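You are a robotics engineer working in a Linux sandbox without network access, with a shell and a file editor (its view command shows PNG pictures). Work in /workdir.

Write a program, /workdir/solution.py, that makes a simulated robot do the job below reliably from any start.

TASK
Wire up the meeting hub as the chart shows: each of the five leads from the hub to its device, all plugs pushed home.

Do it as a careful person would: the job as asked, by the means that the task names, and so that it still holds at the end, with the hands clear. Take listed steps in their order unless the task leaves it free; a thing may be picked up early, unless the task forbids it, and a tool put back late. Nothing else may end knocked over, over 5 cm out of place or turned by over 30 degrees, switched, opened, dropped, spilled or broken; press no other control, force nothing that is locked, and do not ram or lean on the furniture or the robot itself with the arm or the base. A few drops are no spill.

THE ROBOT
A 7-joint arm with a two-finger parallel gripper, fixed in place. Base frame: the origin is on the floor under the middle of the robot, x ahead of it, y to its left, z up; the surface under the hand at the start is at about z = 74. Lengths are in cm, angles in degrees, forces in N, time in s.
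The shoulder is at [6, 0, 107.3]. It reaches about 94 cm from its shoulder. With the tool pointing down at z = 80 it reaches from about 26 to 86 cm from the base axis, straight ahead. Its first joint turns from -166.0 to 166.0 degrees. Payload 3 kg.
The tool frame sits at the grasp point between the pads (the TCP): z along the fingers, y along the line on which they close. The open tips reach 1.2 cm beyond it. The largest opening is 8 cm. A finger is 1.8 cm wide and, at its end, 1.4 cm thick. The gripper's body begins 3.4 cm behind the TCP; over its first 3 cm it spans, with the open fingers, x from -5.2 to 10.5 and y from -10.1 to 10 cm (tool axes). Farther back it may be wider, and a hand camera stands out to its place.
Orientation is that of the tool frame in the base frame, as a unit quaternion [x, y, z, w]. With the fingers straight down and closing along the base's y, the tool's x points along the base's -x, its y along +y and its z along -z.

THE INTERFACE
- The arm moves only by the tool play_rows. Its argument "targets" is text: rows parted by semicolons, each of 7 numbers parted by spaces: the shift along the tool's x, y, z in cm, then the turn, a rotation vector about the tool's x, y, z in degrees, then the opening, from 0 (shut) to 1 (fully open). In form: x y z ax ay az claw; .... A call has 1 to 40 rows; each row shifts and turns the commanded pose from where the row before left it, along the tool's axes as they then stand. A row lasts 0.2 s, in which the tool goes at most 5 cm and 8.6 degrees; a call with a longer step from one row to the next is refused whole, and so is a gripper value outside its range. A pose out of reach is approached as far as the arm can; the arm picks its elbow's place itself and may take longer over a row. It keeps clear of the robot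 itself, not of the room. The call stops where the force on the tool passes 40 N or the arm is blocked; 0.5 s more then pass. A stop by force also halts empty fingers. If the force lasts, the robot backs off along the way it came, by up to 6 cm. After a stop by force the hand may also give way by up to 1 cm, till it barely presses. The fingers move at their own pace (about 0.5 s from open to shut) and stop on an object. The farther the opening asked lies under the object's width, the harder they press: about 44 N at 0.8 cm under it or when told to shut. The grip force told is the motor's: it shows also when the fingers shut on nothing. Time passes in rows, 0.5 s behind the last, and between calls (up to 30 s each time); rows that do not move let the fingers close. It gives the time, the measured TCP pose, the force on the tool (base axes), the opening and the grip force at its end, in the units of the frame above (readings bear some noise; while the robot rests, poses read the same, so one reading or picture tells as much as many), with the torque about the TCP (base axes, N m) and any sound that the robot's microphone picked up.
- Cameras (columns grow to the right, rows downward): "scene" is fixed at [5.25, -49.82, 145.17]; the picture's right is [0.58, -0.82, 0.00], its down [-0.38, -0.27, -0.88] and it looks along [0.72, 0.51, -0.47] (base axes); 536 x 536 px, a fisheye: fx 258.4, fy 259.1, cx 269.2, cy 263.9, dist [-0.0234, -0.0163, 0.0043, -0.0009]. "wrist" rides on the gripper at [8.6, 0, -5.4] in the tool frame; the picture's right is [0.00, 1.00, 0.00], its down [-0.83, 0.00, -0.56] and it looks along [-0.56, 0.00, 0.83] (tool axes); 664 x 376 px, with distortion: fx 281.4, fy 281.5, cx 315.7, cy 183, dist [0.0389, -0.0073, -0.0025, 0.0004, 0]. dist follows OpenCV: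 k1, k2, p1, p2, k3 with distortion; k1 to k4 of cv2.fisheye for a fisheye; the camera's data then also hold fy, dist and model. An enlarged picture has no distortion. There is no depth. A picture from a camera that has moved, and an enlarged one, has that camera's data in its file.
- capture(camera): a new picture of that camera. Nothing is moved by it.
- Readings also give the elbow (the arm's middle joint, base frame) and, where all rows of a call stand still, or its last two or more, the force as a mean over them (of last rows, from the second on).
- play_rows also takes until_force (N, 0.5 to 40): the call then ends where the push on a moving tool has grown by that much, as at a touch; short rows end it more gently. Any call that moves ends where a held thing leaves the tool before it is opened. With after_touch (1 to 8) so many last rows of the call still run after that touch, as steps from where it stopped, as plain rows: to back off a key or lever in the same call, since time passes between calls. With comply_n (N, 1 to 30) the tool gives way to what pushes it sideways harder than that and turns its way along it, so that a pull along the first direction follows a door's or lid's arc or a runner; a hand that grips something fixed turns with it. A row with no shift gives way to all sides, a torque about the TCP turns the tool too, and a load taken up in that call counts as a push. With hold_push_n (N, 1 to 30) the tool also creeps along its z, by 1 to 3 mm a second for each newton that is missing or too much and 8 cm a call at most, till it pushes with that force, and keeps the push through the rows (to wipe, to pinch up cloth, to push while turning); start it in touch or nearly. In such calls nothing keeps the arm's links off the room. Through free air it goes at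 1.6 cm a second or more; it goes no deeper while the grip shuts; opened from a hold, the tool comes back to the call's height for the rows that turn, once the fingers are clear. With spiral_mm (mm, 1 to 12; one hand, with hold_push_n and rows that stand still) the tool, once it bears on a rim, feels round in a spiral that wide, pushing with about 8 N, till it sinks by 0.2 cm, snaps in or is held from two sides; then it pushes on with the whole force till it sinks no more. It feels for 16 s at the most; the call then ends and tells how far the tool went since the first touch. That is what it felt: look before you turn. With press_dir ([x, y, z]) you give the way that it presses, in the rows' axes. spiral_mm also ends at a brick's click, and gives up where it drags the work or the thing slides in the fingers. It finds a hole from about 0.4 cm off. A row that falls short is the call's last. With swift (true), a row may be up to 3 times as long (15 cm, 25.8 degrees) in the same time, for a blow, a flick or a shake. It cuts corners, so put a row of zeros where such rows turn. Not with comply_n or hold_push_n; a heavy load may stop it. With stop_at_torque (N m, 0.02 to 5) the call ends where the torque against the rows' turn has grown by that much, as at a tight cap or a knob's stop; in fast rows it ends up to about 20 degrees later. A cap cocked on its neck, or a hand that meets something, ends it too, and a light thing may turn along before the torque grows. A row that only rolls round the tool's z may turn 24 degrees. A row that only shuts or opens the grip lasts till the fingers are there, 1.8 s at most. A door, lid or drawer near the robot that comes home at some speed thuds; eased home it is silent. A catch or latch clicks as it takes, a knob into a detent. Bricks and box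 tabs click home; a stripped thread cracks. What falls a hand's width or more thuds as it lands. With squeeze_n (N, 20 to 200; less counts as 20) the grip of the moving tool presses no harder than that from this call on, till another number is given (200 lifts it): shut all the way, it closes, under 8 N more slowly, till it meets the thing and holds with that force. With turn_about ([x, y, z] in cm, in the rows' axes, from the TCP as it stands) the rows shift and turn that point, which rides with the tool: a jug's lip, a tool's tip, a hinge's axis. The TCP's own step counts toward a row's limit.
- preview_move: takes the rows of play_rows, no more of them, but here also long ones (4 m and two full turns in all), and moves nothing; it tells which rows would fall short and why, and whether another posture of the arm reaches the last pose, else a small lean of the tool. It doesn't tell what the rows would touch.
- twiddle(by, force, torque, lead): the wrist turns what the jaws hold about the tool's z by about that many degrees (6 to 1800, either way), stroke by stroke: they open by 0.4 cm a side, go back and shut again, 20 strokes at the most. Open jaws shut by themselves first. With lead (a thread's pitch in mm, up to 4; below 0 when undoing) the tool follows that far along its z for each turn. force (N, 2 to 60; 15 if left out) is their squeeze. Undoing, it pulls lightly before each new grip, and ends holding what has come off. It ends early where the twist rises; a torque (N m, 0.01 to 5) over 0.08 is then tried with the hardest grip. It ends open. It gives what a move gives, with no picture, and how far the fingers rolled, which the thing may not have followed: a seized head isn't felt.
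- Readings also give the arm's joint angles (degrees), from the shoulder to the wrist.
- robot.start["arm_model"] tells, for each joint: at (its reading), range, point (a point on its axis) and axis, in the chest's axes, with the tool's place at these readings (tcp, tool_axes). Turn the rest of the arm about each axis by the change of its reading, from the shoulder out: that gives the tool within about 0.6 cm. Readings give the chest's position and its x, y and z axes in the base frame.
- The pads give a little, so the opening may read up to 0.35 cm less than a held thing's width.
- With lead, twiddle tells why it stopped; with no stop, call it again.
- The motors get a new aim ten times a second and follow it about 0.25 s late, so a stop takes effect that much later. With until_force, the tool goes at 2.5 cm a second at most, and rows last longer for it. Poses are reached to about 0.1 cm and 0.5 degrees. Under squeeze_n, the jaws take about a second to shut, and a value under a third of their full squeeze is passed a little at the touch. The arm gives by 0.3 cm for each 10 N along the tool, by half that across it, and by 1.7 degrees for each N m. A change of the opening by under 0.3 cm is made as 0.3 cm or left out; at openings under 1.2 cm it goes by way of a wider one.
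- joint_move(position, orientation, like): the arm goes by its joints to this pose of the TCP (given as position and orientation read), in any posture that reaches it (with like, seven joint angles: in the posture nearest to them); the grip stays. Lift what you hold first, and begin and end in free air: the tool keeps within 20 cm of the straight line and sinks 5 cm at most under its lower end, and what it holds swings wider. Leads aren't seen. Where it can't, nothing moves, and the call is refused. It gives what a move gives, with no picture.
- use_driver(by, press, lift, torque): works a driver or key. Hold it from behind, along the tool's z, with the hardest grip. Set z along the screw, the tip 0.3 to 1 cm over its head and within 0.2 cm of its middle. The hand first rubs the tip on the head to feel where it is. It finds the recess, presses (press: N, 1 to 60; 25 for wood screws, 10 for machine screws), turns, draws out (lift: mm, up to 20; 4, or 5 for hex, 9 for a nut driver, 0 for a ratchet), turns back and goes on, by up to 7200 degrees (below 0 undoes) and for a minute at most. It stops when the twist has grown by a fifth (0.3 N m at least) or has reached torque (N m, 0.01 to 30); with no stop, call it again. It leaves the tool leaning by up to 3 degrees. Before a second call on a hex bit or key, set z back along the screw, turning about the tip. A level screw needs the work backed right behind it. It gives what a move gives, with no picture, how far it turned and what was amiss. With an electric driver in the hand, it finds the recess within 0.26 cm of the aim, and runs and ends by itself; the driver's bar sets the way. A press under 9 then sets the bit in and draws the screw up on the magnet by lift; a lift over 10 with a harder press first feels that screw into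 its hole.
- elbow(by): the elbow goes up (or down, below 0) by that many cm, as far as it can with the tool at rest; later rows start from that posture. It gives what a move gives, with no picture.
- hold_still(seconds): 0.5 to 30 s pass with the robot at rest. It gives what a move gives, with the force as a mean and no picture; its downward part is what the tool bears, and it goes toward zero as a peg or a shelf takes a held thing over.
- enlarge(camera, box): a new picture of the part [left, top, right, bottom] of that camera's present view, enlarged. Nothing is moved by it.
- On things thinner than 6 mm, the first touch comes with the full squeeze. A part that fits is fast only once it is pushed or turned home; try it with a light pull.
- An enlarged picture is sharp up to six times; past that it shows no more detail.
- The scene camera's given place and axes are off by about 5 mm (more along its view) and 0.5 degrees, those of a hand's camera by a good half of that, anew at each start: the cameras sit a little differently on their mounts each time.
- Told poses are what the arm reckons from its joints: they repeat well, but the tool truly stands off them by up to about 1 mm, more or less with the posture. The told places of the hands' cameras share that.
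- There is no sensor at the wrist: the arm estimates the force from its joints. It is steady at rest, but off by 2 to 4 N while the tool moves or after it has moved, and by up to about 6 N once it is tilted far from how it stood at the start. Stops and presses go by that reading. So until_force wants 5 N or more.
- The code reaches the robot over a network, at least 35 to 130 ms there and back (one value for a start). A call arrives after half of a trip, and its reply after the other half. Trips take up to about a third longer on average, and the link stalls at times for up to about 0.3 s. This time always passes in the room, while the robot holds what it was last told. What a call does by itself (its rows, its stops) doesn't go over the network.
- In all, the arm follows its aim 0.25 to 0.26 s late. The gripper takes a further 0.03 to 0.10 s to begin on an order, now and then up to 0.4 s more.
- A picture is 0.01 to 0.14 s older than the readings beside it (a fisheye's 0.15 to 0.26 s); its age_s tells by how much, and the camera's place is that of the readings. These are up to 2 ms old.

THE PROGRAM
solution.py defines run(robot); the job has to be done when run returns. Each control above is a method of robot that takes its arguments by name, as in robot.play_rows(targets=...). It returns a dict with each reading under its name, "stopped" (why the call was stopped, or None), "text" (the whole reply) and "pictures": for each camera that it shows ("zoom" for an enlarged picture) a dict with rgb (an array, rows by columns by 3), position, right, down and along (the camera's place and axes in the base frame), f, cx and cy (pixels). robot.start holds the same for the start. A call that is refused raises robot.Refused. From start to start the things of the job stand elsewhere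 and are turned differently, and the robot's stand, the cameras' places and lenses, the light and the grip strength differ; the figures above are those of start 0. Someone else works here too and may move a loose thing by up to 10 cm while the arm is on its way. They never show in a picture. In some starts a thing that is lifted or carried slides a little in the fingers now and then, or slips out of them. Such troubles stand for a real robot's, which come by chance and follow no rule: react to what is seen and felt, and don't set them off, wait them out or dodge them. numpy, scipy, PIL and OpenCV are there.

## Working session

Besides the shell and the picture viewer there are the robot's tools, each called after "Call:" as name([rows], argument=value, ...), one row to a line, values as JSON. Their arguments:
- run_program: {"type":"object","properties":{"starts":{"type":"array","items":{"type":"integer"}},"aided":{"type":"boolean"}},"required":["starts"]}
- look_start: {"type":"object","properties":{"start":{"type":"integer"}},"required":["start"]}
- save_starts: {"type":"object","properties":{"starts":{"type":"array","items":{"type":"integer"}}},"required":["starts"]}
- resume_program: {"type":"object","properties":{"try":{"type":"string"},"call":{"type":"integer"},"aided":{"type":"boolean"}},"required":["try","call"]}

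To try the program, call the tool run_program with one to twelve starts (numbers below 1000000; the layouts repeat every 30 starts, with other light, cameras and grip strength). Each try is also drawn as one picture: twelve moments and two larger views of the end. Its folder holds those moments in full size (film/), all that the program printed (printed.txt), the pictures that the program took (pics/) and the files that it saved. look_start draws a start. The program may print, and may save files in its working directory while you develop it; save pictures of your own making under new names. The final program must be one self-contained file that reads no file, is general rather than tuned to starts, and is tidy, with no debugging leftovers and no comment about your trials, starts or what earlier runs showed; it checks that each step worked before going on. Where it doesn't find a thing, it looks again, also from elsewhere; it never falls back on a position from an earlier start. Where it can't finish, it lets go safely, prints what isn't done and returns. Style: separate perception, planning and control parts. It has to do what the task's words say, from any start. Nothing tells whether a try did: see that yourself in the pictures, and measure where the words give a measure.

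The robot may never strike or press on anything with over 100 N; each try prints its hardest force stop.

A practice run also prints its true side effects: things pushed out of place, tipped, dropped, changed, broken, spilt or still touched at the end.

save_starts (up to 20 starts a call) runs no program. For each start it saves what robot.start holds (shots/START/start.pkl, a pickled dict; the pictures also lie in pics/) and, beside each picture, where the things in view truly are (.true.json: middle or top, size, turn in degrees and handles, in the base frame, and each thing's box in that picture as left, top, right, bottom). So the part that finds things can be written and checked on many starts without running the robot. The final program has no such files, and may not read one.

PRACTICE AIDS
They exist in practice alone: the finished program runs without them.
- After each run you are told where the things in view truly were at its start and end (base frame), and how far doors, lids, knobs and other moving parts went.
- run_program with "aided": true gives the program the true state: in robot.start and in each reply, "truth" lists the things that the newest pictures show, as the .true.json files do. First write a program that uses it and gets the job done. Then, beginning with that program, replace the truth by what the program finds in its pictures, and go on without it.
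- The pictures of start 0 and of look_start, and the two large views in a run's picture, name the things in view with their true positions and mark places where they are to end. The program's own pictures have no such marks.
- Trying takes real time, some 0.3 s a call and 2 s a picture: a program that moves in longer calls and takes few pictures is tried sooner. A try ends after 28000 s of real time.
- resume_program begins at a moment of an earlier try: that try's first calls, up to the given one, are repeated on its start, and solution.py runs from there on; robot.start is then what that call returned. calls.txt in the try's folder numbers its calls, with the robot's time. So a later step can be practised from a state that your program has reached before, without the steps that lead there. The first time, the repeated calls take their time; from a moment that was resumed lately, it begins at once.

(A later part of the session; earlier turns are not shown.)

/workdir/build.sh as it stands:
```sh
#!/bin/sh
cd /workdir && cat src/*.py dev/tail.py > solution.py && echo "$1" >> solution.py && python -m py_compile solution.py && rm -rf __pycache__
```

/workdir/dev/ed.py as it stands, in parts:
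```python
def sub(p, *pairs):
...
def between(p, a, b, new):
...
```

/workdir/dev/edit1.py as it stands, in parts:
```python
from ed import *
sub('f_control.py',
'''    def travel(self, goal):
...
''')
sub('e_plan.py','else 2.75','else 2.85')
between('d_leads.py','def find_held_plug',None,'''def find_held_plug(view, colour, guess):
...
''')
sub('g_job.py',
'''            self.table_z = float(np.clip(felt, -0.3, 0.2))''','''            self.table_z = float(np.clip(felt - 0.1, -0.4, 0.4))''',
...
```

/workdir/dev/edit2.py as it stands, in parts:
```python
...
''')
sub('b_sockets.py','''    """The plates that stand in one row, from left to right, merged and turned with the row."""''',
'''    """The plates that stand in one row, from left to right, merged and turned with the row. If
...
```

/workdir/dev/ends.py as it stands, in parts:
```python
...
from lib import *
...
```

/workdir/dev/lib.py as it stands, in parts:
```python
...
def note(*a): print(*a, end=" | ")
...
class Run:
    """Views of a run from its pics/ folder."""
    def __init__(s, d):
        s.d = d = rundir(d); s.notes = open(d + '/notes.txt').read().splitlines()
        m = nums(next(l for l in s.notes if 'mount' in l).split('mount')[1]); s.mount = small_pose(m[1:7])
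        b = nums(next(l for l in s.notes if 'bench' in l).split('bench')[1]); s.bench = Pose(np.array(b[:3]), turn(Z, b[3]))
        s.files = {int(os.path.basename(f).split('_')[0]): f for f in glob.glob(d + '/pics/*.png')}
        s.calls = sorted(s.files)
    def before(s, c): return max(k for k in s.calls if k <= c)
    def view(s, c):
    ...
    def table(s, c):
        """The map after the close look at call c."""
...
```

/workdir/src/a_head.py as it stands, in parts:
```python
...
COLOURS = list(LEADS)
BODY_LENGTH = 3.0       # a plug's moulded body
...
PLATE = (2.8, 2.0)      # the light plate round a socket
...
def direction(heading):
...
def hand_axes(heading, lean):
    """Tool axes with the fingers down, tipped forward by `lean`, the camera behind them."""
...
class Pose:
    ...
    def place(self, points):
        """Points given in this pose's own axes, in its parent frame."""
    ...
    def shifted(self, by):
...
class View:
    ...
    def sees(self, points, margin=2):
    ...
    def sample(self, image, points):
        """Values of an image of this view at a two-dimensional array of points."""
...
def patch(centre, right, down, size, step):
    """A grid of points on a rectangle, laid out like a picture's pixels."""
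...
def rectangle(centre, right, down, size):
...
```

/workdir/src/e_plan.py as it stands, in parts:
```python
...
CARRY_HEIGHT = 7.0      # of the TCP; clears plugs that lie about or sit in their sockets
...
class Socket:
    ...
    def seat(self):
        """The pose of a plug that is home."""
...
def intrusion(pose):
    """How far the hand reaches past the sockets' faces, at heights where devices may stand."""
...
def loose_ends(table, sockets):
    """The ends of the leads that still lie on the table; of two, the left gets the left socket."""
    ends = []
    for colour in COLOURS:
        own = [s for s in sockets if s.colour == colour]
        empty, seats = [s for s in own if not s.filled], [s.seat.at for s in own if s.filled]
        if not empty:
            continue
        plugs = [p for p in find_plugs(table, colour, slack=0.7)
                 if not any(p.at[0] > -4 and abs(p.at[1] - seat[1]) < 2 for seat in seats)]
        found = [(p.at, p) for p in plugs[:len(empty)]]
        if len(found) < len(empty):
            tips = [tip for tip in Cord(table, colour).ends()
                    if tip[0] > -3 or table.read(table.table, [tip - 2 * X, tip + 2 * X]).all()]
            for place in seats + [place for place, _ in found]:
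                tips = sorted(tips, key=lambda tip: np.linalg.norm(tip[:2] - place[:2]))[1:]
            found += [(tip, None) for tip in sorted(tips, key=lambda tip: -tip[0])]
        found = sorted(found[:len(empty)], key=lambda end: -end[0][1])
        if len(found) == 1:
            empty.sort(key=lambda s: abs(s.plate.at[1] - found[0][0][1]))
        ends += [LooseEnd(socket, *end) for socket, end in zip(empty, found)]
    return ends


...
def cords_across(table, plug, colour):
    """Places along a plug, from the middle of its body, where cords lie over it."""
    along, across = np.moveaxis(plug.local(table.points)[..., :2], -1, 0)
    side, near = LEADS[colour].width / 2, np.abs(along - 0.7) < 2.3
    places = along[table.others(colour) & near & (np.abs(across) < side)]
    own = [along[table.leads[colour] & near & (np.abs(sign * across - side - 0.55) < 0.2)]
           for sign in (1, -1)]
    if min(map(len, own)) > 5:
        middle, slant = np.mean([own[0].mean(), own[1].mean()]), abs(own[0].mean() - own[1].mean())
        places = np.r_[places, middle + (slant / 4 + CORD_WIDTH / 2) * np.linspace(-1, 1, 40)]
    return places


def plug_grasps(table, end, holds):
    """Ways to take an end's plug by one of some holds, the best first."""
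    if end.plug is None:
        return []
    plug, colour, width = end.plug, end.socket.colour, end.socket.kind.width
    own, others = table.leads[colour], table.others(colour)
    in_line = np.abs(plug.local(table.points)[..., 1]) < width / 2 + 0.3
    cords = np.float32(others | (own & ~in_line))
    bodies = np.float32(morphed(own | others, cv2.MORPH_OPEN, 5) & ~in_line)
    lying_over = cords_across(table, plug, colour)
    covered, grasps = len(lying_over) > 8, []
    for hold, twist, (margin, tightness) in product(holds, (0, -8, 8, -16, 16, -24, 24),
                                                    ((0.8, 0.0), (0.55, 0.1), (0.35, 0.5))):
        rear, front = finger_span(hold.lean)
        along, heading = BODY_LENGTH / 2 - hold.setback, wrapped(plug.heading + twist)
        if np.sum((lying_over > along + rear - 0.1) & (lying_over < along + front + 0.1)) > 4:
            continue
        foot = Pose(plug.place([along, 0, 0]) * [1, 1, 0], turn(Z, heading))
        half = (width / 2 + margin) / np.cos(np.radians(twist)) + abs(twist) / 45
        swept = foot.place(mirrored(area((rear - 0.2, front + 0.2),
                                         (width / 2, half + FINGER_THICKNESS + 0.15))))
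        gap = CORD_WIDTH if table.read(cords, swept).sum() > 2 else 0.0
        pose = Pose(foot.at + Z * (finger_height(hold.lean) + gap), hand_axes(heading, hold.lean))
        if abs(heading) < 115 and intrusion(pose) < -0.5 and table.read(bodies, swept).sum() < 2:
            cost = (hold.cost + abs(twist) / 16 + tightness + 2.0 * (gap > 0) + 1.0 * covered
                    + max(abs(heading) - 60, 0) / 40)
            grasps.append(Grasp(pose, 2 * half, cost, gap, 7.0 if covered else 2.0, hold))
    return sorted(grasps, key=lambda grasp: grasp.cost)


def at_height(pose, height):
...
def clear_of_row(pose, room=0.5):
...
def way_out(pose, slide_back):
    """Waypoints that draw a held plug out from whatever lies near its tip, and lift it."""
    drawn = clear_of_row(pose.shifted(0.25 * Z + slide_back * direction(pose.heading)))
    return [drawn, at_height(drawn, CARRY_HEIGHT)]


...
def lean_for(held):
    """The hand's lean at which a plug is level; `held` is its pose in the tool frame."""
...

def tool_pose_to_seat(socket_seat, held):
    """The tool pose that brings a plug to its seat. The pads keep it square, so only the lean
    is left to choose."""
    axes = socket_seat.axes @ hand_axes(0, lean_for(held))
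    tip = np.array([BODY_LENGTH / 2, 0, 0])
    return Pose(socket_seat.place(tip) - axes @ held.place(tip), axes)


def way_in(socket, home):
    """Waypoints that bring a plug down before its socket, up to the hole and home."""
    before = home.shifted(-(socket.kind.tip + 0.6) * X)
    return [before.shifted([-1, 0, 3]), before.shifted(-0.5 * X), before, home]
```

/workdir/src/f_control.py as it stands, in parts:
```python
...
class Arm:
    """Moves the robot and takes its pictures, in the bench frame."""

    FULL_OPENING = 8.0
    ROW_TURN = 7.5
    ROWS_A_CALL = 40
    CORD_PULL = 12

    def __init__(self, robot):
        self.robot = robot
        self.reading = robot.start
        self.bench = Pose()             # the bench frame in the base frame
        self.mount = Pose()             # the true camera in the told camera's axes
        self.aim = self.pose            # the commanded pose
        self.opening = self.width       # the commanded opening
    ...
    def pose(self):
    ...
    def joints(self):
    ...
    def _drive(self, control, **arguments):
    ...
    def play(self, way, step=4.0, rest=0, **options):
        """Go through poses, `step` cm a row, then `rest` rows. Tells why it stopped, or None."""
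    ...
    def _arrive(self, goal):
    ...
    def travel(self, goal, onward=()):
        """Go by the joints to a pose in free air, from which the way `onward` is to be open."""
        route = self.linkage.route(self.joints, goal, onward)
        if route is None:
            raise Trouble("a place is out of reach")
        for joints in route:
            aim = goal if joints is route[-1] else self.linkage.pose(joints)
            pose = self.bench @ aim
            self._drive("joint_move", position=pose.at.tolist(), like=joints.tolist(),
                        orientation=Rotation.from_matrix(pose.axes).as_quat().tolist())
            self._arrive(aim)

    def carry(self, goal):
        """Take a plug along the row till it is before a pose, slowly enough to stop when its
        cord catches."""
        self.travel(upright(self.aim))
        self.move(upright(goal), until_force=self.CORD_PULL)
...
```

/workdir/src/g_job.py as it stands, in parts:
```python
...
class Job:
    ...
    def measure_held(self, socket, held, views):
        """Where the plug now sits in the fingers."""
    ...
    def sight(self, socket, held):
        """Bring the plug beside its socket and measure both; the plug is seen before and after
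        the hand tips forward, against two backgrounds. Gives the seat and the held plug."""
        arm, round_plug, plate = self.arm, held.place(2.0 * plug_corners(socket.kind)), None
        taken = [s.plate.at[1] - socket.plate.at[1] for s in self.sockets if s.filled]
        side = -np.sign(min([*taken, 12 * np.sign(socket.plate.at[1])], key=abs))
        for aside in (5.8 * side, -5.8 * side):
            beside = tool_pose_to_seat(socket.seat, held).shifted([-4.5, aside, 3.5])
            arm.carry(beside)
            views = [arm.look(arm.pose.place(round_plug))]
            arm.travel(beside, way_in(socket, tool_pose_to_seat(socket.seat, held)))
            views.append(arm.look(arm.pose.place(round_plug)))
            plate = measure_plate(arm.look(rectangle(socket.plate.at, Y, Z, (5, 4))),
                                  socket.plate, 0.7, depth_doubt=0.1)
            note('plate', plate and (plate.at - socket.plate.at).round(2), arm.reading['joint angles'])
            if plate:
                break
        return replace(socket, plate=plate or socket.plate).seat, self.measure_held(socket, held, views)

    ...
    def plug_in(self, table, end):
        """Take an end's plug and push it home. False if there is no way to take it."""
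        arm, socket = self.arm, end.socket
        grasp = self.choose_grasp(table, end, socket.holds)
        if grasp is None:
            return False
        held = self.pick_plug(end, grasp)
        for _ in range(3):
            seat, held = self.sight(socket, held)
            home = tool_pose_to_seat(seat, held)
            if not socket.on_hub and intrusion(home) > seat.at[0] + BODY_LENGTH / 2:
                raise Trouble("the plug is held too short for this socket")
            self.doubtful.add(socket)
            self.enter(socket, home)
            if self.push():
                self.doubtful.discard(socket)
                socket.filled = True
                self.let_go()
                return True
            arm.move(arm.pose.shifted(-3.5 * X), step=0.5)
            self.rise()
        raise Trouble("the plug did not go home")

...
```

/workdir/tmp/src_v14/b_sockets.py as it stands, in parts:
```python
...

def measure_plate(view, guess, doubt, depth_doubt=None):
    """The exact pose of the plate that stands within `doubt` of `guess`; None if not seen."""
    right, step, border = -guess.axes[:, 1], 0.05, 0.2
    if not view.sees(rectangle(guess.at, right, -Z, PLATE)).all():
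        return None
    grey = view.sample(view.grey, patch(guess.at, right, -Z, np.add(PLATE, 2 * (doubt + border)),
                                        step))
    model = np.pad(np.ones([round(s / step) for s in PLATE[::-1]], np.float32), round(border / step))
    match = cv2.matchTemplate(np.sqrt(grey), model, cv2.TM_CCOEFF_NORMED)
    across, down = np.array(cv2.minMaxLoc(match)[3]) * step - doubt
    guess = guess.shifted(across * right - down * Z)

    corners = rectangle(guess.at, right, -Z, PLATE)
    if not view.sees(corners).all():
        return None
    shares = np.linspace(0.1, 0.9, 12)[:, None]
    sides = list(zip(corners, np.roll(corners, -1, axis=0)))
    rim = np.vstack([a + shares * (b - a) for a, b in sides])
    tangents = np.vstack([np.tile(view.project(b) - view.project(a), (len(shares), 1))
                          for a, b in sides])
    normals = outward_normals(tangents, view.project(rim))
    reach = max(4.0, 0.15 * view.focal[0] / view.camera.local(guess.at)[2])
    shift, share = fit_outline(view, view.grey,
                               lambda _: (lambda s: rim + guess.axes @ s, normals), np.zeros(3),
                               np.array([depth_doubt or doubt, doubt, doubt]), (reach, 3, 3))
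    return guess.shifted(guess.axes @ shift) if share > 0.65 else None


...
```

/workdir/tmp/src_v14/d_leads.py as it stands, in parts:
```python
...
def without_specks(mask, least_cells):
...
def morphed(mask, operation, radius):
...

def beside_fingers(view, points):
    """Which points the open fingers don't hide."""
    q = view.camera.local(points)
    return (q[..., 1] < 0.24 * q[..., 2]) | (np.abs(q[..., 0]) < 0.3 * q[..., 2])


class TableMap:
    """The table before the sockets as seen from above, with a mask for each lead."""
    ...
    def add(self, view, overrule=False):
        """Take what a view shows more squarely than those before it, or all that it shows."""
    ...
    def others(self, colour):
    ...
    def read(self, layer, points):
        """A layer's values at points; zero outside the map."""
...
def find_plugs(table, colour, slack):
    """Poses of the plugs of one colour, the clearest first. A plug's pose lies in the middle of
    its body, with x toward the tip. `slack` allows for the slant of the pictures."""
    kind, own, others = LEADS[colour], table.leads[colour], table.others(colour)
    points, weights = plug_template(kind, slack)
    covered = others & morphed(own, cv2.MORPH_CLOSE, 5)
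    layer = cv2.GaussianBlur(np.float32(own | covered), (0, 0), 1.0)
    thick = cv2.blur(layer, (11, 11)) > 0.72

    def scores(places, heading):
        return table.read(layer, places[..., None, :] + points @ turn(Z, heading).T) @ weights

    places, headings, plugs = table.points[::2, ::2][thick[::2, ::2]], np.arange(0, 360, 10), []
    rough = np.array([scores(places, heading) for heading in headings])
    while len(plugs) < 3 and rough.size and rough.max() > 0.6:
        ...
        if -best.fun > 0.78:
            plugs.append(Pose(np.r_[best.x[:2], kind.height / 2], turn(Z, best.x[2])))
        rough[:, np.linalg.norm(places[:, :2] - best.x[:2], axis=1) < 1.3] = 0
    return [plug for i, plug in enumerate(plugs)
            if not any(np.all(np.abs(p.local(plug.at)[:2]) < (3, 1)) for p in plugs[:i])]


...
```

```bash
cd /workdir/dev && python - <<'E'
s = open('lib.py').read()
s = s.replace("""        s.files = {int(os.path.basename(f).split('_')[0]): f for f in glob.glob(d + '/pics/*.png')}
""", """        moves = {int(l.split()[0]) for l in open(d + '/replies.txt')} | {int(l[1:].split()[0]) for l in s.notes if 'refused' in l}
        files = sorted(glob.glob(d + '/pics/*.png'), key=lambda f: int(os.path.basename(f).split('_')[0]))[2:]
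        s.files = dict(zip([c for c in range(1, max(moves) + 5) if c not in moves], files))
""")
open('lib.py', 'w').write(s)
E
cat > t13.py <<'E'
import faulthandler; faulthandler.enable()
from lib import *
import resource
print(cv2.__version__, cv2.getNumThreads())
rng = np.random.default_rng(0)
for s in ('210', '200', '181'):
    r = Run(s); views = [r.view(c) for c in r.calls[-6:]]
    for k in range(12):
        t = TableMap(-60.1 + rng.normal() * .1, 62.5 + rng.normal() * .1)
        for v in views[s == '181':]: t.add(v, overrule=v is views[-1] and s != '181')
        for c in COLOURS: find_plugs(t, c, 0.25)
    print(s, 'ok', resource.getrusage(0).ru_maxrss / 1e3, flush=True)
E
python t13.py 2>&1 | tail -20
```

```text
Still running in the background as job /tmp/bash_jobs.1000/38b677c59f94 (pid 2909).
```

```bash
ps aux --sort=-%cpu | head -4 | cut -c1-200; pkill -ABRT -f t13.py; sleep 2; cat /tmp/bash_jobs.1000/38b677c59f94/stdout | cut -c1-200
```

```text
USER       PID %CPU %MEM    VSZ   RSS TTY      STAT START   TIME COMMAND
root      2678  0.2  0.0      0     0 ?        I    19:57   0:02 [kdamond.0]
Fatal Python error: Aborted

Current thread 0x00007fb3ded14780 (most recent call first):
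  File "/workdir/src/d_leads.py", line 128 in find_plugs
  File "/workdir/dev/t13.py", line 11 in <module>

Extension modules: numpy._core._multiarray_umath, numpy.linalg._umath_linalg, scipy._lib._ccallback_c, numpy.random._common, numpy.random.bit_generator, numpy.random._bounded_integers, numpy.random._p
```

```bash
cd /workdir/dev && python - <<'E'
from ed import *
sub('d_leads.py', '''        rough[:, np.linalg.norm(places[:, :2] - best.x[:2], axis=1) < 1.3] = 0
''', '''        for tried, radius in ((start, 0.5), (best.x, 1.3)):
            rough[:, np.linalg.norm(places[:, :2] - tried[:2], axis=1) < radius] = 0
''', '''        for colour in COLOURS:
            self.leads[colour][better] = without_specks(masks[colour] & self.table, 12)[better]
''', '''        for colour, mask in without_glints(masks).items():
            self.leads[colour][better] = without_specks(mask & self.table, 12)[better]
''', '''def beside_fingers''', '''def without_glints(masks):
    """The leads' masks, with small spots of another colour given to the lead they lie on."""
    solid = {colour: without_specks(mask, 80) for colour, mask in masks.items()}
    spots = np.any([masks[colour] & ~solid[colour] for colour in masks], axis=0)
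    glints = {colour: spots & morphed(solid[colour], cv2.MORPH_CLOSE, 6) for colour in masks}
    anywhere = np.any(list(glints.values()), axis=0)
    return {colour: (mask & ~anywhere) | glints[colour] for colour, mask in masks.items()}


def beside_fingers''')
sub('e_plan.py', '''    places = along[table.others(colour) & near & (np.abs(across) < side)]
''', '''    others = np.any([without_specks(table.leads[c], 150) for c in COLOURS if c != colour], axis=0)
    places = along[others & near & (np.abs(across) < side)]
''', '''    covered, grasps = len(lying_over) > 8, []
''', '''    covered, grasps = len(lying_over) > 8, []
    slide_back = 5.5 - lying_over.min() if covered else 1.0
''', '7.0 if covered else 2.0, hold', 'slide_back, hold',
'''    drawn = clear_of_row(pose.shifted(0.25 * Z + slide_back * direction(pose.heading)))
    return [drawn, at_height(drawn, CARRY_HEIGHT)]
''', '''    raised = pose.shifted(0.7 * Z + 0.5 * direction(pose.heading))
    drawn = clear_of_row(raised.shifted(slide_back * direction(pose.heading)))
    return [raised, drawn, at_height(drawn, CARRY_HEIGHT)]
''')
between('e_plan.py', 'def tool_pose_to_seat', 'def way_in', '''def tool_pose_to_seat(socket_seat, held, more_lean=0.0):
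    """The tool pose that brings a plug to its seat. The pads keep it square, so only the lean
    is left to choose."""
    axes = socket_seat.axes @ hand_axes(0, lean_for(held) + more_lean)
    tip = np.array([BODY_LENGTH / 2, 0, 0])
    return Pose(socket_seat.place(tip) - axes @ held.place(tip), axes)


def home_pose(socket, held):
    """The tool pose that seats a plug and keeps the hand off the device; None if there is none."""
    poses = (tool_pose_to_seat(socket.seat, held, more_lean) for more_lean in range(4))
    return next((p for p in poses if socket.on_hub or intrusion(p) < socket.plate.at[0]), None)


''')
sub('g_job.py', '''            seat, held = self.sight(socket, held)
            home = tool_pose_to_seat(seat, held)
            if not socket.on_hub and intrusion(home) > seat.at[0] + BODY_LENGTH / 2:
''', '''            plate, held = self.sight(socket, held)
            home = home_pose(replace(socket, plate=plate), held)
            if home is None:
''', 'Gives the seat and the held plug.', 'Gives the plate and the held plug.',
'return replace(socket, plate=plate or socket.plate).seat, self.measure_held(socket, held, views)', 'return plate or socket.plate, self.measure_held(socket, held, views)')
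between('b_sockets.py', 'def measure_plate', '    corners = rectangle(guess.at, right, -Z, PLATE)\n    if not', '''def light_rectangle(image, size, border):
    """The column and row at which an image best shows a light rectangle, `size` pixels large,
    with a darker border on all four sides; they are those of the border's top left corner."""
    columns, rows = size
    sides = np.zeros((4, rows + 2 * border, columns + 2 * border), np.float32)
    for turns, side in enumerate(sides):
        strip = np.rot90(side, turns)[:2 * border, border:-border]
        strip[:border], strip[border:] = -1 / strip.size, 1 / strip.size
    contrast = np.array([cv2.matchTemplate(image, side, cv2.TM_CCORR) for side in sides])
    return np.array(cv2.minMaxLoc(contrast.min(axis=0) + contrast.mean(axis=0))[3])


def measure_plate(view, guess, doubt, depth_doubt=None):
    """The exact pose of the plate that stands within `doubt` of `guess`; None if not seen."""
    right, step, border = -guess.axes[:, 1], 0.05, 0.2
    if not view.sees(rectangle(guess.at, right, -Z, PLATE)).all():
        return None
    grey = view.sample(view.grey, patch(guess.at, right, -Z, np.add(PLATE, 2 * (doubt + border)),
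                                        step))
    across, down = step * light_rectangle(np.sqrt(grey), [round(s / step) for s in PLATE],
                                          round(border / step)) - doubt
    guess = guess.shifted(across * right - down * Z)

''')
sub('f_control.py', 'CORD_PULL = 12', 'CORD_PULL = 8', '''            self._drive("joint_move", position=pose.at.tolist(), like=joints.tolist(),
                        orientation=Rotation.from_matrix(pose.axes).as_quat().tolist())
            self._arrive(aim)
''', '''            try:
                self._drive("joint_move", position=pose.at.tolist(), like=joints.tolist(),
                            orientation=Rotation.from_matrix(pose.axes).as_quat().tolist())
            except Trouble:
                note('refused', joints.round())
                self.play([aim], rest=1, until_force=self.CORD_PULL)
            self._arrive(aim)
''')
E
timeout 100 python t12.py | sed -n 4,15p | tr '\n' ';'; timeout 200 python ends.py 200 "(58,144,301,367,464,585)"
```

```text
0 [-0.32  0.1   0.06] True;1 [-0.43  0.05  0.06] True;2 [-0.55  0.03  0.05] True;3 [-0.63  0.01  0.08] True;4 [-0.66  0.03  0.03] True;5 [-0.6   0.04  0.02] True;6 [-0.7   0.08  0.07] True;7 [-0.81  0.14  0.05] True;8 [-0.83  0.15  0.04] True;9 [-0.87  0.24  0.04] True;10 [-0.84  0.25  0.07] True;11 [-0.86  0.31  0.11] True;
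```

View /workdir/tmp/m.png

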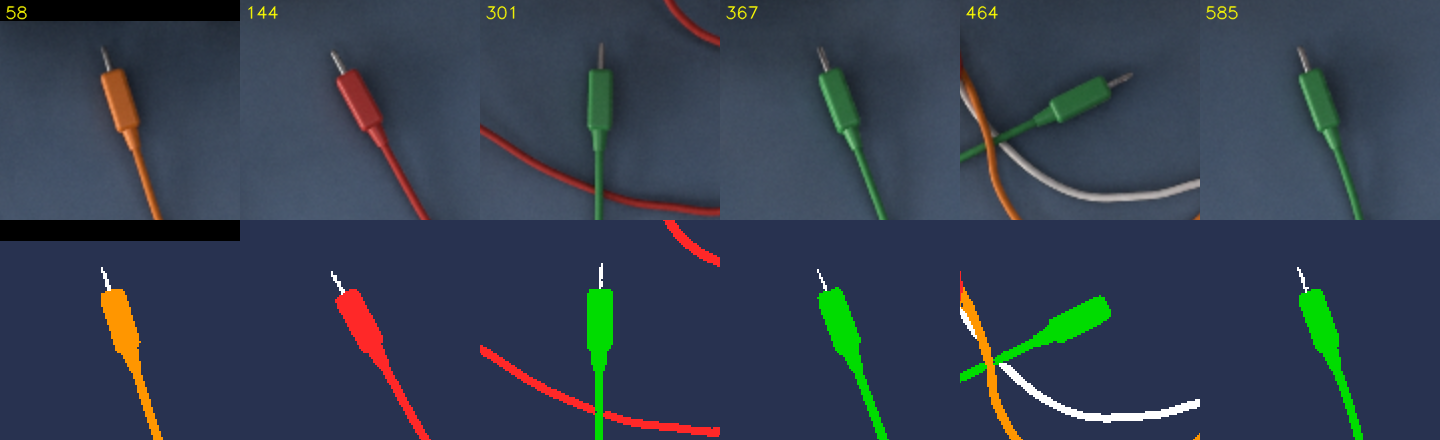

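```bash
cd /workdir/dev && cat > summ.py <<'E'
import sys, glob, re
import numpy as np
def nums(s): return [float(v) for v in re.findall(r'-?\d+\.?\d*(?:e[-+]\d+)?', s)]
for d in sorted(glob.glob('/workdir/runs/%s*' % sys.argv[1])):
    out, seated, ins, fits = [], [], [], []
    for l in open(d + '/notes.txt'):
        if not l.startswith('['): out.append(l.strip()); continue
        c = l[1:].split()[0]; b = l.split('] ', 1)[1].strip()
        if b.startswith('END'): out.append('%s:%s%s' % (c, b.split()[2][0], 'H' if 'hub' in b else 'D') + ('?' if 'None' in b else ''))
        elif b.startswith('drag'): out[-1] += '~drag'
        elif b.startswith('grasp') and ('lean=0,' in b or 'lean=20' in b): out[-1] += '~move'
        elif b.startswith('spiral'): out[-1] += '~spiral'
        elif b.startswith('refused'): out.append('<%s refused>' % c)
        elif b.startswith('plate None'): out[-1] += '~noplate'
        elif b.startswith('TROUBLE'): out.append('<%s %s>' % (c, b[8:60].replace('the force on the tool', 'F')))
        elif b.startswith('seated'): seated.append(nums(b)[:4])
        elif b.startswith('fit'): fits.append(nums(b)[0])
        elif b.startswith('in '): ins.append(nums(b)[0]); out[-1] += '+'
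        elif b.startswith(('wall', 'Trace')): out.append(b)
    s = np.array(seated).reshape(-1, 4)
    print(d.split('/')[-1], ' '.join(out), '| seated %d x %.2f..%.2f sh %.2f' % (len(s), s[-10:, 0].min(), s[-10:, 0].max(), s[-10:, 3].min()) if len(s) else '', 'fit %.2f' % min(fits or [0]))
E
python summ.py 016_start181; python summ.py 016_start210; cd ..; ./build.sh; rm -rf runs/00[2-9]_* runs/01[0-2]_*
```

```text
016_start181 62:oD+ 104:gH+ 143:oH+ 180:yD+ 221:rD+ 262:wH~drag 289:yH+ 328:rH <335 stopped in row 4: F changed by a> 352:gD+  fit 0.57
016_start210 63:oH+ 102:gH+ 141:oD+ 183:rD+ 224:yD+  fit 0.53
```

Call:
run_program(starts=[181,199,200,210,194,227,233,238])

```text
start 181: the program ran to its end; ended at 1630 s after 1218 calls; force stops 25, the hardest at 68 N; side effects: mh red lead is still touched; picture: runs/017_start181/film.png
truly, at the start (base frame, cm): green lead middle [50.5, 31.9, 74.3]; green plug middle [65.4, 29.0, 74.6], turned -122.0 degrees; green plug middle [59.6, 19.7, 74.6], turned -122.0 degrees; red lead middle [42.3, 40.6, 74.3]; red plug middle [57.1, 44.1, 74.6], turned -98.0 degrees; red plug middle [55.5, 33.2, 74.6], turned -98.0 degrees; orange lead middle [44.2, -14.6, 74.3]; orange plug middle [56.4, -5.6, 74.6], turned -75.0 degrees; orange plug middle [59.3, -16.2, 74.6], turned -75.0 degrees; white lead middle [50.4, 11.4, 74.2]; white plug middle [65.3, 10.7, 74.5], turned -114.0 degrees; white plug middle [60.8, 0.7, 74.5], turned -114.0 degrees; yellow lead middle [43.7, -18.3, 74.4]; yellow plug middle [57.2, -11.4, 74.6], turned -85.0 degrees; yellow plug middle [58.2, -22.4, 74.6], turned -85.0 degrees
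truly, at the end (base frame, cm): green lead middle [54.7, 19.9, 79.9]; green plug middle [61.9, 35.4, 74.9], turned -109.0 degrees; green plug middle [66.9, 13.8, 77.2], turned -90.0 degrees; red lead middle [56.4, 22.5, 83.9]; red plug middle [66.8, 27.5, 77.3], turned -91.0 degrees; red plug middle [66.8, 9.5, 77.2], turned -92.0 degrees; orange plug middle [66.9, 5.0, 77.2], turned -90.0 degrees; white plug middle [66.6, 0.6, 77.2], turned -90.0 degrees; yellow plug middle [66.8, -3.8, 77.2], turned -90.0 degrees; drinking glass middle [90.7, 41.0, 78.4], turned -90.0 degrees
Trouble with the orange lead at the hub: neither its plug nor its cord can be taken
Trouble with the green lead at its device: the fingers came down on something
Trouble with the green lead at its device: the fingers came down on something
Trouble with the green lead at its device: the fingers came down on something
Trouble with the green lead at its device: the fingers came down on something
Trouble with the green lead at its device: the fingers came down on something
Trouble with the green lead at its device: the fingers came down on something
Trouble with the green lead at its device: the fingers came down on something
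Trouble with the green lead at its device: the fingers came down on something
Trouble with the green lead at its device: the fingers came down on something
Trouble with the green lead at its device: the fingers came down on something
Trouble with the green lead at its device: the fingers came down on something
Trouble with the green lead at its device: the fingers came down on something
Trouble with the green lead at its device: the fingers came down on something
Trouble with the green lead at its device: the fingers came down on something
Trouble with the green lead at its device: the fingers came down on something
Trouble with the green lead at its device: the fingers came down on something
Trouble with the green lead at its device: the fingers came down on something
Trouble with the green lead at its device: the fingers came down on something
Trouble with the green lead at its device: the fingers came down on something
Trouble with the green lead at its device: the fingers came down on something
Trouble with the green lead at its device: the fingers came down on something
Trouble with the green lead at its device: the fingers came down on something
Trouble with the green lead at its device: the fingers came down on something
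Trouble with the green lead at its device: the fingers came down on something
Trouble with the green lead at its device: the fingers came down on something
Trouble with the green lead at its device: stopped in row 2: the force on the tool changed by as much as was asked
Trouble with the green lead at its device: the plug is not seen as it should sit in the fingers
Trouble: there is no way to look at a place
Trouble: there is no way to look at a place
Trouble: there is no way to look at a place
Trouble: there is no way to look at a place
Not done: the green lead at its device.

start 199: the program ran to its end; ended at 903 s after 625 calls; force stops 1, the hardest at 40 N; side effects: none; picture: runs/017_start199/film.png
truly, at the start (base frame, cm): green lead middle [36.5, 25.5, 74.3]; green plug middle [51.4, 22.9, 74.6], turned -121.0 degrees; green plug middle [45.8, 13.4, 74.6], turned -120.0 degrees; red lead middle [44.3, 28.4, 74.5]; red plug middle [54.7, 38.0, 74.6], turned -60.0 degrees; red plug middle [60.2, 28.5, 74.6], turned -60.0 degrees; orange lead middle [42.1, -10.8, 74.3]; orange plug middle [55.5, -3.7, 74.6], turned -84.0 degrees; orange plug middle [56.7, -14.7, 74.6], turned -84.0 degrees; white lead middle [40.3, 14.9, 74.2]; white plug middle [54.8, 17.6, 74.5], turned -102.0 degrees; white plug middle [53.0, 6.7, 74.5], turned -101.0 degrees; yellow lead middle [40.1, -29.9, 74.3]; yellow plug middle [55.2, -28.6, 74.6], turned -106.0 degrees; yellow plug middle [52.1, -39.1, 74.6], turned -106.0 degrees
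truly, at the end (base frame, cm): green lead middle [47.5, 18.1, 76.2]; green plug middle [56.9, 37.5, 77.2], turned -89.0 degrees; green plug middle [56.9, 8.7, 77.2], turned -89.0 degrees; red lead middle [43.6, 15.6, 75.4]; red plug middle [56.9, 22.5, 77.2], turned -90.0 degrees; red plug middle [56.9, 4.4, 77.2], turned -90.0 degrees; orange lead middle [43.4, -10.0, 75.2]; orange plug middle [56.9, 0.0, 77.2], turned -90.0 degrees; orange plug middle [56.9, -19.5, 77.2], turned -90.0 degrees; white lead middle [50.1, -10.0, 76.8]; white plug middle [56.6, -4.4, 77.2], turned -91.0 degrees; white plug middle [56.6, -29.9, 77.2], turned -94.0 degrees; yellow lead middle [45.2, -24.9, 75.4]; yellow plug middle [56.8, -8.9, 77.2], turned -90.0 degrees; yellow plug middle [56.8, -41.2, 77.2], turned -91.0 degrees; sticky note pad middle [78.2, -39.0, 74.5], turned -86.0 degrees
Trouble with the red lead at the hub: the fingers closed to 0.0 cm, not on what was meant
Trouble with the red lead at the hub: stopped in row 25: the force on the tool changed by as much as was asked
All ten plugs are home.

start 200: the program ran to its end; ended at 780 s after 554 calls; force stops 0; side effects: none; picture: runs/017_start200/film.png
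truly, at the start (base frame, cm): green lead middle [15.3, 37.1, 74.1]; green plug middle [26.8, 46.8, 74.6], turned -25.0 degrees; red lead middle [14.1, 51.3, 74.4]; red plug middle [23.1, 63.3, 74.6], turned -16.0 degrees; orange lead middle [42.6, 26.7, 74.3]; orange plug middle [44.3, 41.7, 74.6], turned -27.0 degrees; orange plug middle [54.0, 36.6, 74.6], turned -27.0 degrees; white lead middle [23.0, 44.4, 74.3]; white plug middle [35.1, 53.1, 74.5], turned -75.0 degrees; white plug middle [37.9, 42.5, 74.5], turned -73.0 degrees; yellow lead middle [66.0, 20.5, 74.3]
truly, at the end (base frame, cm): green lead middle [16.1, 61.2, 75.3]; red lead middle [19.5, 56.7, 75.3]; orange lead middle [39.9, 41.2, 77.4]; orange plug middle [54.0, 40.6, 77.2], turned -45.0 degrees; white lead middle [43.3, 33.1, 75.2]; white plug middle [43.2, 51.1, 77.2], turned -45.0 degrees; white plug middle [61.2, 33.0, 77.2], turned -46.0 degrees; yellow lead middle [49.7, 28.4, 75.5]; yellow plug middle [46.4, 48.1, 77.2], turned -45.0 degrees; yellow plug middle [69.3, 25.2, 77.2], turned -45.0 degrees; sticky note pad middle [82.9, 41.9, 74.5], turned -41.0 degrees; sticky note pad middle [90.6, 34.1, 74.5], turned -52.0 degrees; sticky note pad middle [89.9, 48.9, 74.5], turned -48.0 degrees; sticky note pad middle [97.7, 41.2, 74.5], turned -39.0 degrees
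All ten plugs are home.

start 210: the program ran to its end; ended at 929 s after 642 calls; force stops 0; side effects: none; picture: runs/017_start210/film.png
truly, at the start (base frame, cm): green lead middle [42.4, 36.7, 74.3]; green plug middle [56.7, 42.0, 74.6], turned -91.0 degrees; green plug middle [56.4, 31.0, 74.6], turned -91.0 degrees; red lead middle [47.8, 48.8, 74.3]; red plug middle [60.0, 57.6, 74.6], turned -74.0 degrees; red plug middle [63.0, 47.0, 74.6], turned -76.0 degrees; orange lead middle [37.2, 14.2, 74.3]; orange plug middle [51.0, 20.3, 74.6], turned -88.0 degrees; orange plug middle [51.5, 9.3, 74.6], turned -88.0 degrees; white lead middle [43.9, 29.2, 74.2]; white plug middle [56.8, 36.8, 74.5], turned -81.0 degrees; white plug middle [58.4, 25.9, 74.5], turned -81.0 degrees; yellow lead middle [36.8, -6.7, 74.3]; yellow plug middle [49.9, 0.9, 74.6], turned -81.0 degrees; yellow plug middle [51.6, -9.9, 74.6], turned -81.0 degrees
truly, at the end (base frame, cm): green lead middle [54.8, 37.0, 76.2]; green plug middle [61.8, 57.4, 77.2], turned -88.0 degrees; green plug middle [61.9, 28.8, 77.2], turned -90.0 degrees; red lead middle [51.4, 30.2, 75.8]; red plug middle [61.9, 42.5, 77.2], turned -90.0 degrees; red plug middle [61.9, 24.4, 77.2], turned -90.0 degrees; orange lead middle [48.4, 9.9, 75.1]; orange plug middle [61.9, 20.0, 77.2], turned -90.0 degrees; orange plug middle [61.9, 0.5, 77.2], turned -91.0 degrees; white lead middle [55.1, 9.0, 76.6]; white plug middle [61.6, 15.5, 77.1], turned -88.0 degrees; white plug middle [61.6, -10.0, 77.2], turned -92.0 degrees; yellow lead middle [50.2, -5.1, 75.5]; yellow plug middle [61.8, 11.2, 77.2], turned -90.0 degrees; yellow plug middle [61.8, -21.2, 77.2], turned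 -91.0 degrees; sticky note pad middle [83.2, -19.0, 74.5], turned -86.0 degrees
Trouble with the red lead at the hub: stopped in row 7: the force on the tool changed by as much as was asked
Trouble with the yellow lead at the hub: stopped in row 3: the force on the tool changed by as much as was asked
Trouble with the red lead at the hub: stopped in row 7: the force on the tool changed by as much as was asked
Trouble with the red lead at the hub: stopped in row 7: the force on the tool changed by as much as was asked
Trouble with the red lead at the hub: stopped in row 7: the force on the tool changed by as much as was asked
All ten plugs are home.

start 194: the program ran to its end; ended at 829 s after 557 calls; force stops 4, the hardest at 63 N; side effects: none; picture: runs/017_start194/film.png
truly, at the start (base frame, cm): green lead middle [22.6, 47.8, 74.3]; green plug middle [28.6, 61.7, 74.6], turned -45.0 degrees; green plug middle [36.4, 53.9, 74.6], turned -45.0 degrees; red lead middle [-2.5, 59.3, 74.2]; orange lead middle [45.5, 32.2, 74.3]; orange plug middle [50.8, 46.4, 74.6], turned -44.0 degrees; orange plug middle [59.0, 39.0, 74.6], turned -42.0 degrees; white lead middle [32.0, 38.0, 74.3]; white plug middle [42.5, 48.5, 74.5], turned -67.0 degrees; white plug middle [47.1, 38.0, 74.5], turned -68.0 degrees; yellow lead middle [50.0, 13.1, 74.3]; yellow plug middle [55.8, 27.0, 74.6], turned -44.0 degrees; yellow plug middle [63.7, 19.4, 74.6], turned -44.0 degrees
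truly, at the end (base frame, cm): green lead middle [15.3, 61.8, 75.3]; red lead middle [22.5, 56.0, 75.4]; orange lead middle [42.0, 35.9, 75.3]; orange plug middle [53.9, 40.5, 77.2], turned -45.0 degrees; white lead middle [43.6, 32.8, 75.2]; white plug middle [43.2, 51.1, 77.2], turned -45.0 degrees; white plug middle [61.2, 33.0, 77.2], turned -46.0 degrees; yellow lead middle [48.4, 30.2, 75.6]; yellow plug middle [46.3, 48.0, 77.2], turned -44.0 degrees; yellow plug middle [69.3, 25.2, 77.2], turned -47.0 degrees; sticky note pad middle [82.9, 41.9, 74.5], turned -41.0 degrees; sticky note pad middle [90.7, 34.1, 74.5], turned -52.0 degrees; sticky note pad middle [89.9, 48.9, 74.5], turned -48.0 degrees; sticky note pad middle [97.7, 41.2, 74.5], turned -39.0 degrees
Trouble with the orange lead at the hub: stopped in row 28: the force on the tool changed by as much as was asked
All ten plugs are home.

start 227: the program ran to its end; ended at 896 s after 640 calls; force stops 0; side effects: none; picture: runs/017_start227/film.png
truly, at the start (base frame, cm): green lead middle [16.7, 61.8, 74.3]; green plug middle [21.5, 76.1, 74.6], turned -40.0 degrees; green plug middle [30.0, 69.1, 74.6], turned -40.0 degrees; red lead middle [-4.1, 48.6, 74.0]; red plug middle [-2.8, 63.7, 74.6], turned -26.0 degrees; red plug middle [7.0, 58.8, 74.6], turned -26.0 degrees; orange lead middle [32.9, 24.7, 74.3]; orange plug middle [39.0, 38.6, 74.6], turned -44.0 degrees; orange plug middle [46.9, 30.9, 74.6], turned -44.0 degrees; white lead middle [23.5, 33.6, 74.2]; white plug middle [26.5, 48.2, 74.5], turned -33.0 degrees; white plug middle [35.7, 42.2, 74.5], turned -33.0 degrees; yellow lead middle [33.8, 16.8, 74.3]; yellow plug middle [40.6, 30.2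, 74.6], turned -48.0 degrees; yellow plug middle [47.9, 22.0, 74.6], turned -48.0 degrees
truly, at the end (base frame, cm): green lead middle [11.6, 58.4, 75.3]; green plug middle [10.2, 77.3, 77.2], turned -45.0 degrees; green plug middle [30.5, 57.1, 77.2], turned -45.0 degrees; red lead middle [17.8, 50.4, 75.4]; red plug middle [20.8, 66.7, 77.2], turned -45.0 degrees; red plug middle [33.6, 54.0, 77.2], turned -45.0 degrees; orange lead middle [34.1, 34.3, 75.3]; orange plug middle [36.7, 50.8, 77.2], turned -45.0 degrees; orange plug middle [50.4, 37.0, 77.2], turned -45.0 degrees; white lead middle [39.5, 29.8, 75.4]; white plug middle [39.6, 47.6, 77.2], turned -45.0 degrees; white plug middle [57.7, 29.4, 77.2], turned -45.0 degrees; yellow lead middle [46.3, 24.8, 75.3]; yellow plug middle [42.9, 44.6, 77.2], turned -45.0 degrees; yellow plug middle [65.8, 21.7, 77.2], turned -45.0 degrees; sticky note pad middle [79.3, 38.3, 74.5], turned -41.0 degrees
Trouble with the red lead at its device: stopped in row 3: the arm was blocked (arm near the robot's body)
Trouble with the yellow lead at the hub: stopped in row 3: the force on the tool changed by as much as was asked
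Trouble with the yellow lead at the hub: the fingers closed to 1.63 cm, not on what was meant
All ten plugs are home.

start 233: the program ran to its end; ended at 1575 s after 1256 calls; force stops 0; side effects: none; picture: runs/017_start233/film.png
truly, at the start (base frame, cm): green lead middle [59.4, 25.8, 74.3]; green plug middle [73.0, 32.7, 74.6], turned -85.0 degrees; green plug middle [73.9, 21.7, 74.6], turned -85.0 degrees; red lead middle [47.5, 29.2, 74.3]; red plug middle [61.5, 35.0, 74.6], turned -88.0 degrees; red plug middle [61.8, 24.0, 74.6], turned -90.0 degrees; orange lead middle [43.5, -8.0, 74.3]; orange plug middle [55.1, 1.3, 74.6], turned -77.0 degrees; orange plug middle [58.8, -9.2, 74.6], turned -73.0 degrees; white lead middle [49.7, -7.4, 74.3]; white plug middle [62.7, 0.7, 74.5], turned -78.0 degrees; white plug middle [64.0, -10.0, 74.5], turned -79.0 degrees; yellow lead middle [54.0, -19.6, 74.4]; yellow plug middle [69.2, -19.9, 74.6], turned -107.0 degrees; yellow plug middle [64.7, -30.0, 74.6], turned -114.0 degrees
truly, at the end (base frame, cm): green lead middle [53.7, 21.4, 74.9]; green plug middle [67.8, 31.5, 74.6], turned -66.0 degrees; green plug middle [66.9, 13.8, 77.1], turned -90.0 degrees; red lead middle [53.3, 19.2, 75.1]; red plug middle [66.8, 27.5, 77.2], turned -90.0 degrees; red plug middle [66.9, 9.4, 77.2], turned -90.0 degrees; orange lead middle [53.3, -4.4, 75.4]; orange plug middle [66.8, 5.0, 77.2], turned -90.0 degrees; orange plug middle [66.9, -14.5, 77.2], turned -90.0 degrees; white lead middle [54.0, -12.2, 75.2]; white plug middle [66.6, 0.6, 77.2], turned -90.0 degrees; white plug middle [66.6, -25.0, 77.2], turned -90.0 degrees; yellow lead middle [55.2, -20.0, 75.6]; yellow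 plug middle [66.8, -3.8, 77.2], turned -90.0 degrees; drinking glass middle [90.7, 41.0, 78.4], turned -90.0 degrees; wiring chart middle [92.1, 12.4, 87.3], turned -91.0 degrees
 device: neither its plug nor its cord can be taken
Trouble with the green lead at its device: neither its plug nor its cord can be taken
Trouble with the green lead at its device: neither its plug nor its cord can be taken
Trouble with the green lead at its device: neither its plug nor its cord can be taken
Trouble with the green lead at its device: neither its plug nor its cord can be taken
Trouble with the green lead at its device: neither its plug nor its cord can be taken
Trouble with the green lead at its device: neither its plug nor its cord can be taken
Trouble with the green lead at its device: neither its plug nor its cord can be taken
Trouble with the green lead at its device: neither its plug nor its cord can be taken
Trouble with the green lead at its device: neither its plug nor its cord can be taken
Trouble with the green lead at its device: neither its plug nor its cord can be taken
Trouble with the green lead at its device: neither its plug nor its cord can be taken
Trouble with the green lead at its device: neither its plug nor its cord can be taken
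Trouble with the green lead at its device: neither its plug nor its cord can be taken
Trouble with the green lead at its device: neither its plug nor its cord can be taken
Trouble with the green lead at its device: neither its plug nor its cord can be taken
Trouble with the green lead at its device: neither its plug nor its cord can be taken
Trouble with the green lead at its device: neither its plug nor its cord can be taken
Trouble with the green lead at its device: neither its plug nor its cord can be taken
Trouble with the green lead at its device: neither its plug nor its cord can be taken
Trouble with the green lead at its device: neither its plug nor its cord can be taken
Trouble with the green lead at its device: neither its plug nor its cord can be taken
Trouble with the green lead at its device: neither its plug nor its cord can be taken
Trouble with the green lead at its device: neither its plug nor its cord can be taken
Trouble with the green lead at its device: neither its plug nor its cord can be taken
Trouble with the green lead at its device: neither its plug nor its cord can be taken
Trouble with the green lead at its device: neither its plug nor its cord can be taken
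Trouble with the green lead at its device: neither its plug nor its cord can be taken
Trouble with the green lead at its device: neither its plug nor its cord can be taken
Not done: the green lead at its device.

start 238: the program ran to its end; ended at 840 s after 605 calls; force stops 7, the hardest at 67 N; side effects: none; picture: runs/017_start238/film.png
truly, at the start (base frame, cm): green lead middle [57.3, 27.5, 74.3]; green plug middle [71.5, 32.7, 74.6], turned -91.0 degrees; green plug middle [71.3, 21.7, 74.6], turned -91.0 degrees; red lead middle [39.0, 34.1, 74.2]; red plug middle [51.4, 42.7, 74.6], turned -76.0 degrees; red plug middle [54.0, 32.1, 74.6], turned -77.0 degrees; orange lead middle [49.8, -12.3, 74.5]; orange plug middle [62.3, -3.5, 74.6], turned -75.0 degrees; orange plug middle [64.7, -14.2, 74.6], turned -78.0 degrees; white lead middle [46.8, 7.9, 74.2]; white plug middle [61.0, 12.5, 74.5], turned -94.0 degrees; white plug middle [60.3, 1.5, 74.5], turned -94.0 degrees; yellow lead middle [42.2, -11.3, 74.3]; yellow plug middle [57.4, -11.3, 74.6], turned -113.0 degrees; yellow plug middle [53.1, -21.8, 74.7], turned -116.0 degrees
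truly, at the end (base frame, cm): green lead middle [54.4, 27.8, 75.3]; green plug middle [66.8, 42.5, 77.2], turned -90.0 degrees; green plug middle [66.9, 13.8, 77.2], turned -90.0 degrees; red lead middle [56.9, 22.2, 78.9]; red plug middle [66.8, 27.5, 77.2], turned -90.0 degrees; red plug middle [66.8, 9.4, 77.2], turned -90.0 degrees; orange lead middle [53.5, -6.0, 75.2]; orange plug middle [66.9, 5.0, 77.2], turned -90.0 degrees; orange plug middle [66.9, -14.5, 77.2], turned -90.0 degrees; white lead middle [55.6, -15.4, 76.6]; white plug middle [66.6, 0.6, 77.1], turned -90.0 degrees; white plug middle [66.6, -25.0, 77.2], turned -90.0 degrees; yellow lead middle [55.2, -19.9, 75.3]; yellow plug middle [66.8, -3.9, 77.1], turned -88.0 degrees; yellow plug middle [66.8, -36.2, 77.2], turned -91.0 degrees; sticky note pad middle [88.2, -34.0, 74.5], turned -86.0 degrees
Trouble with the orange lead at the hub: stopped in row 3: the force on the tool passed its limit at 54 N (the readings are from after the stop)
Trouble: there is no way to look at a place
Trouble with the orange lead at the hub: a pose was not reached
All ten plugs are home.
```

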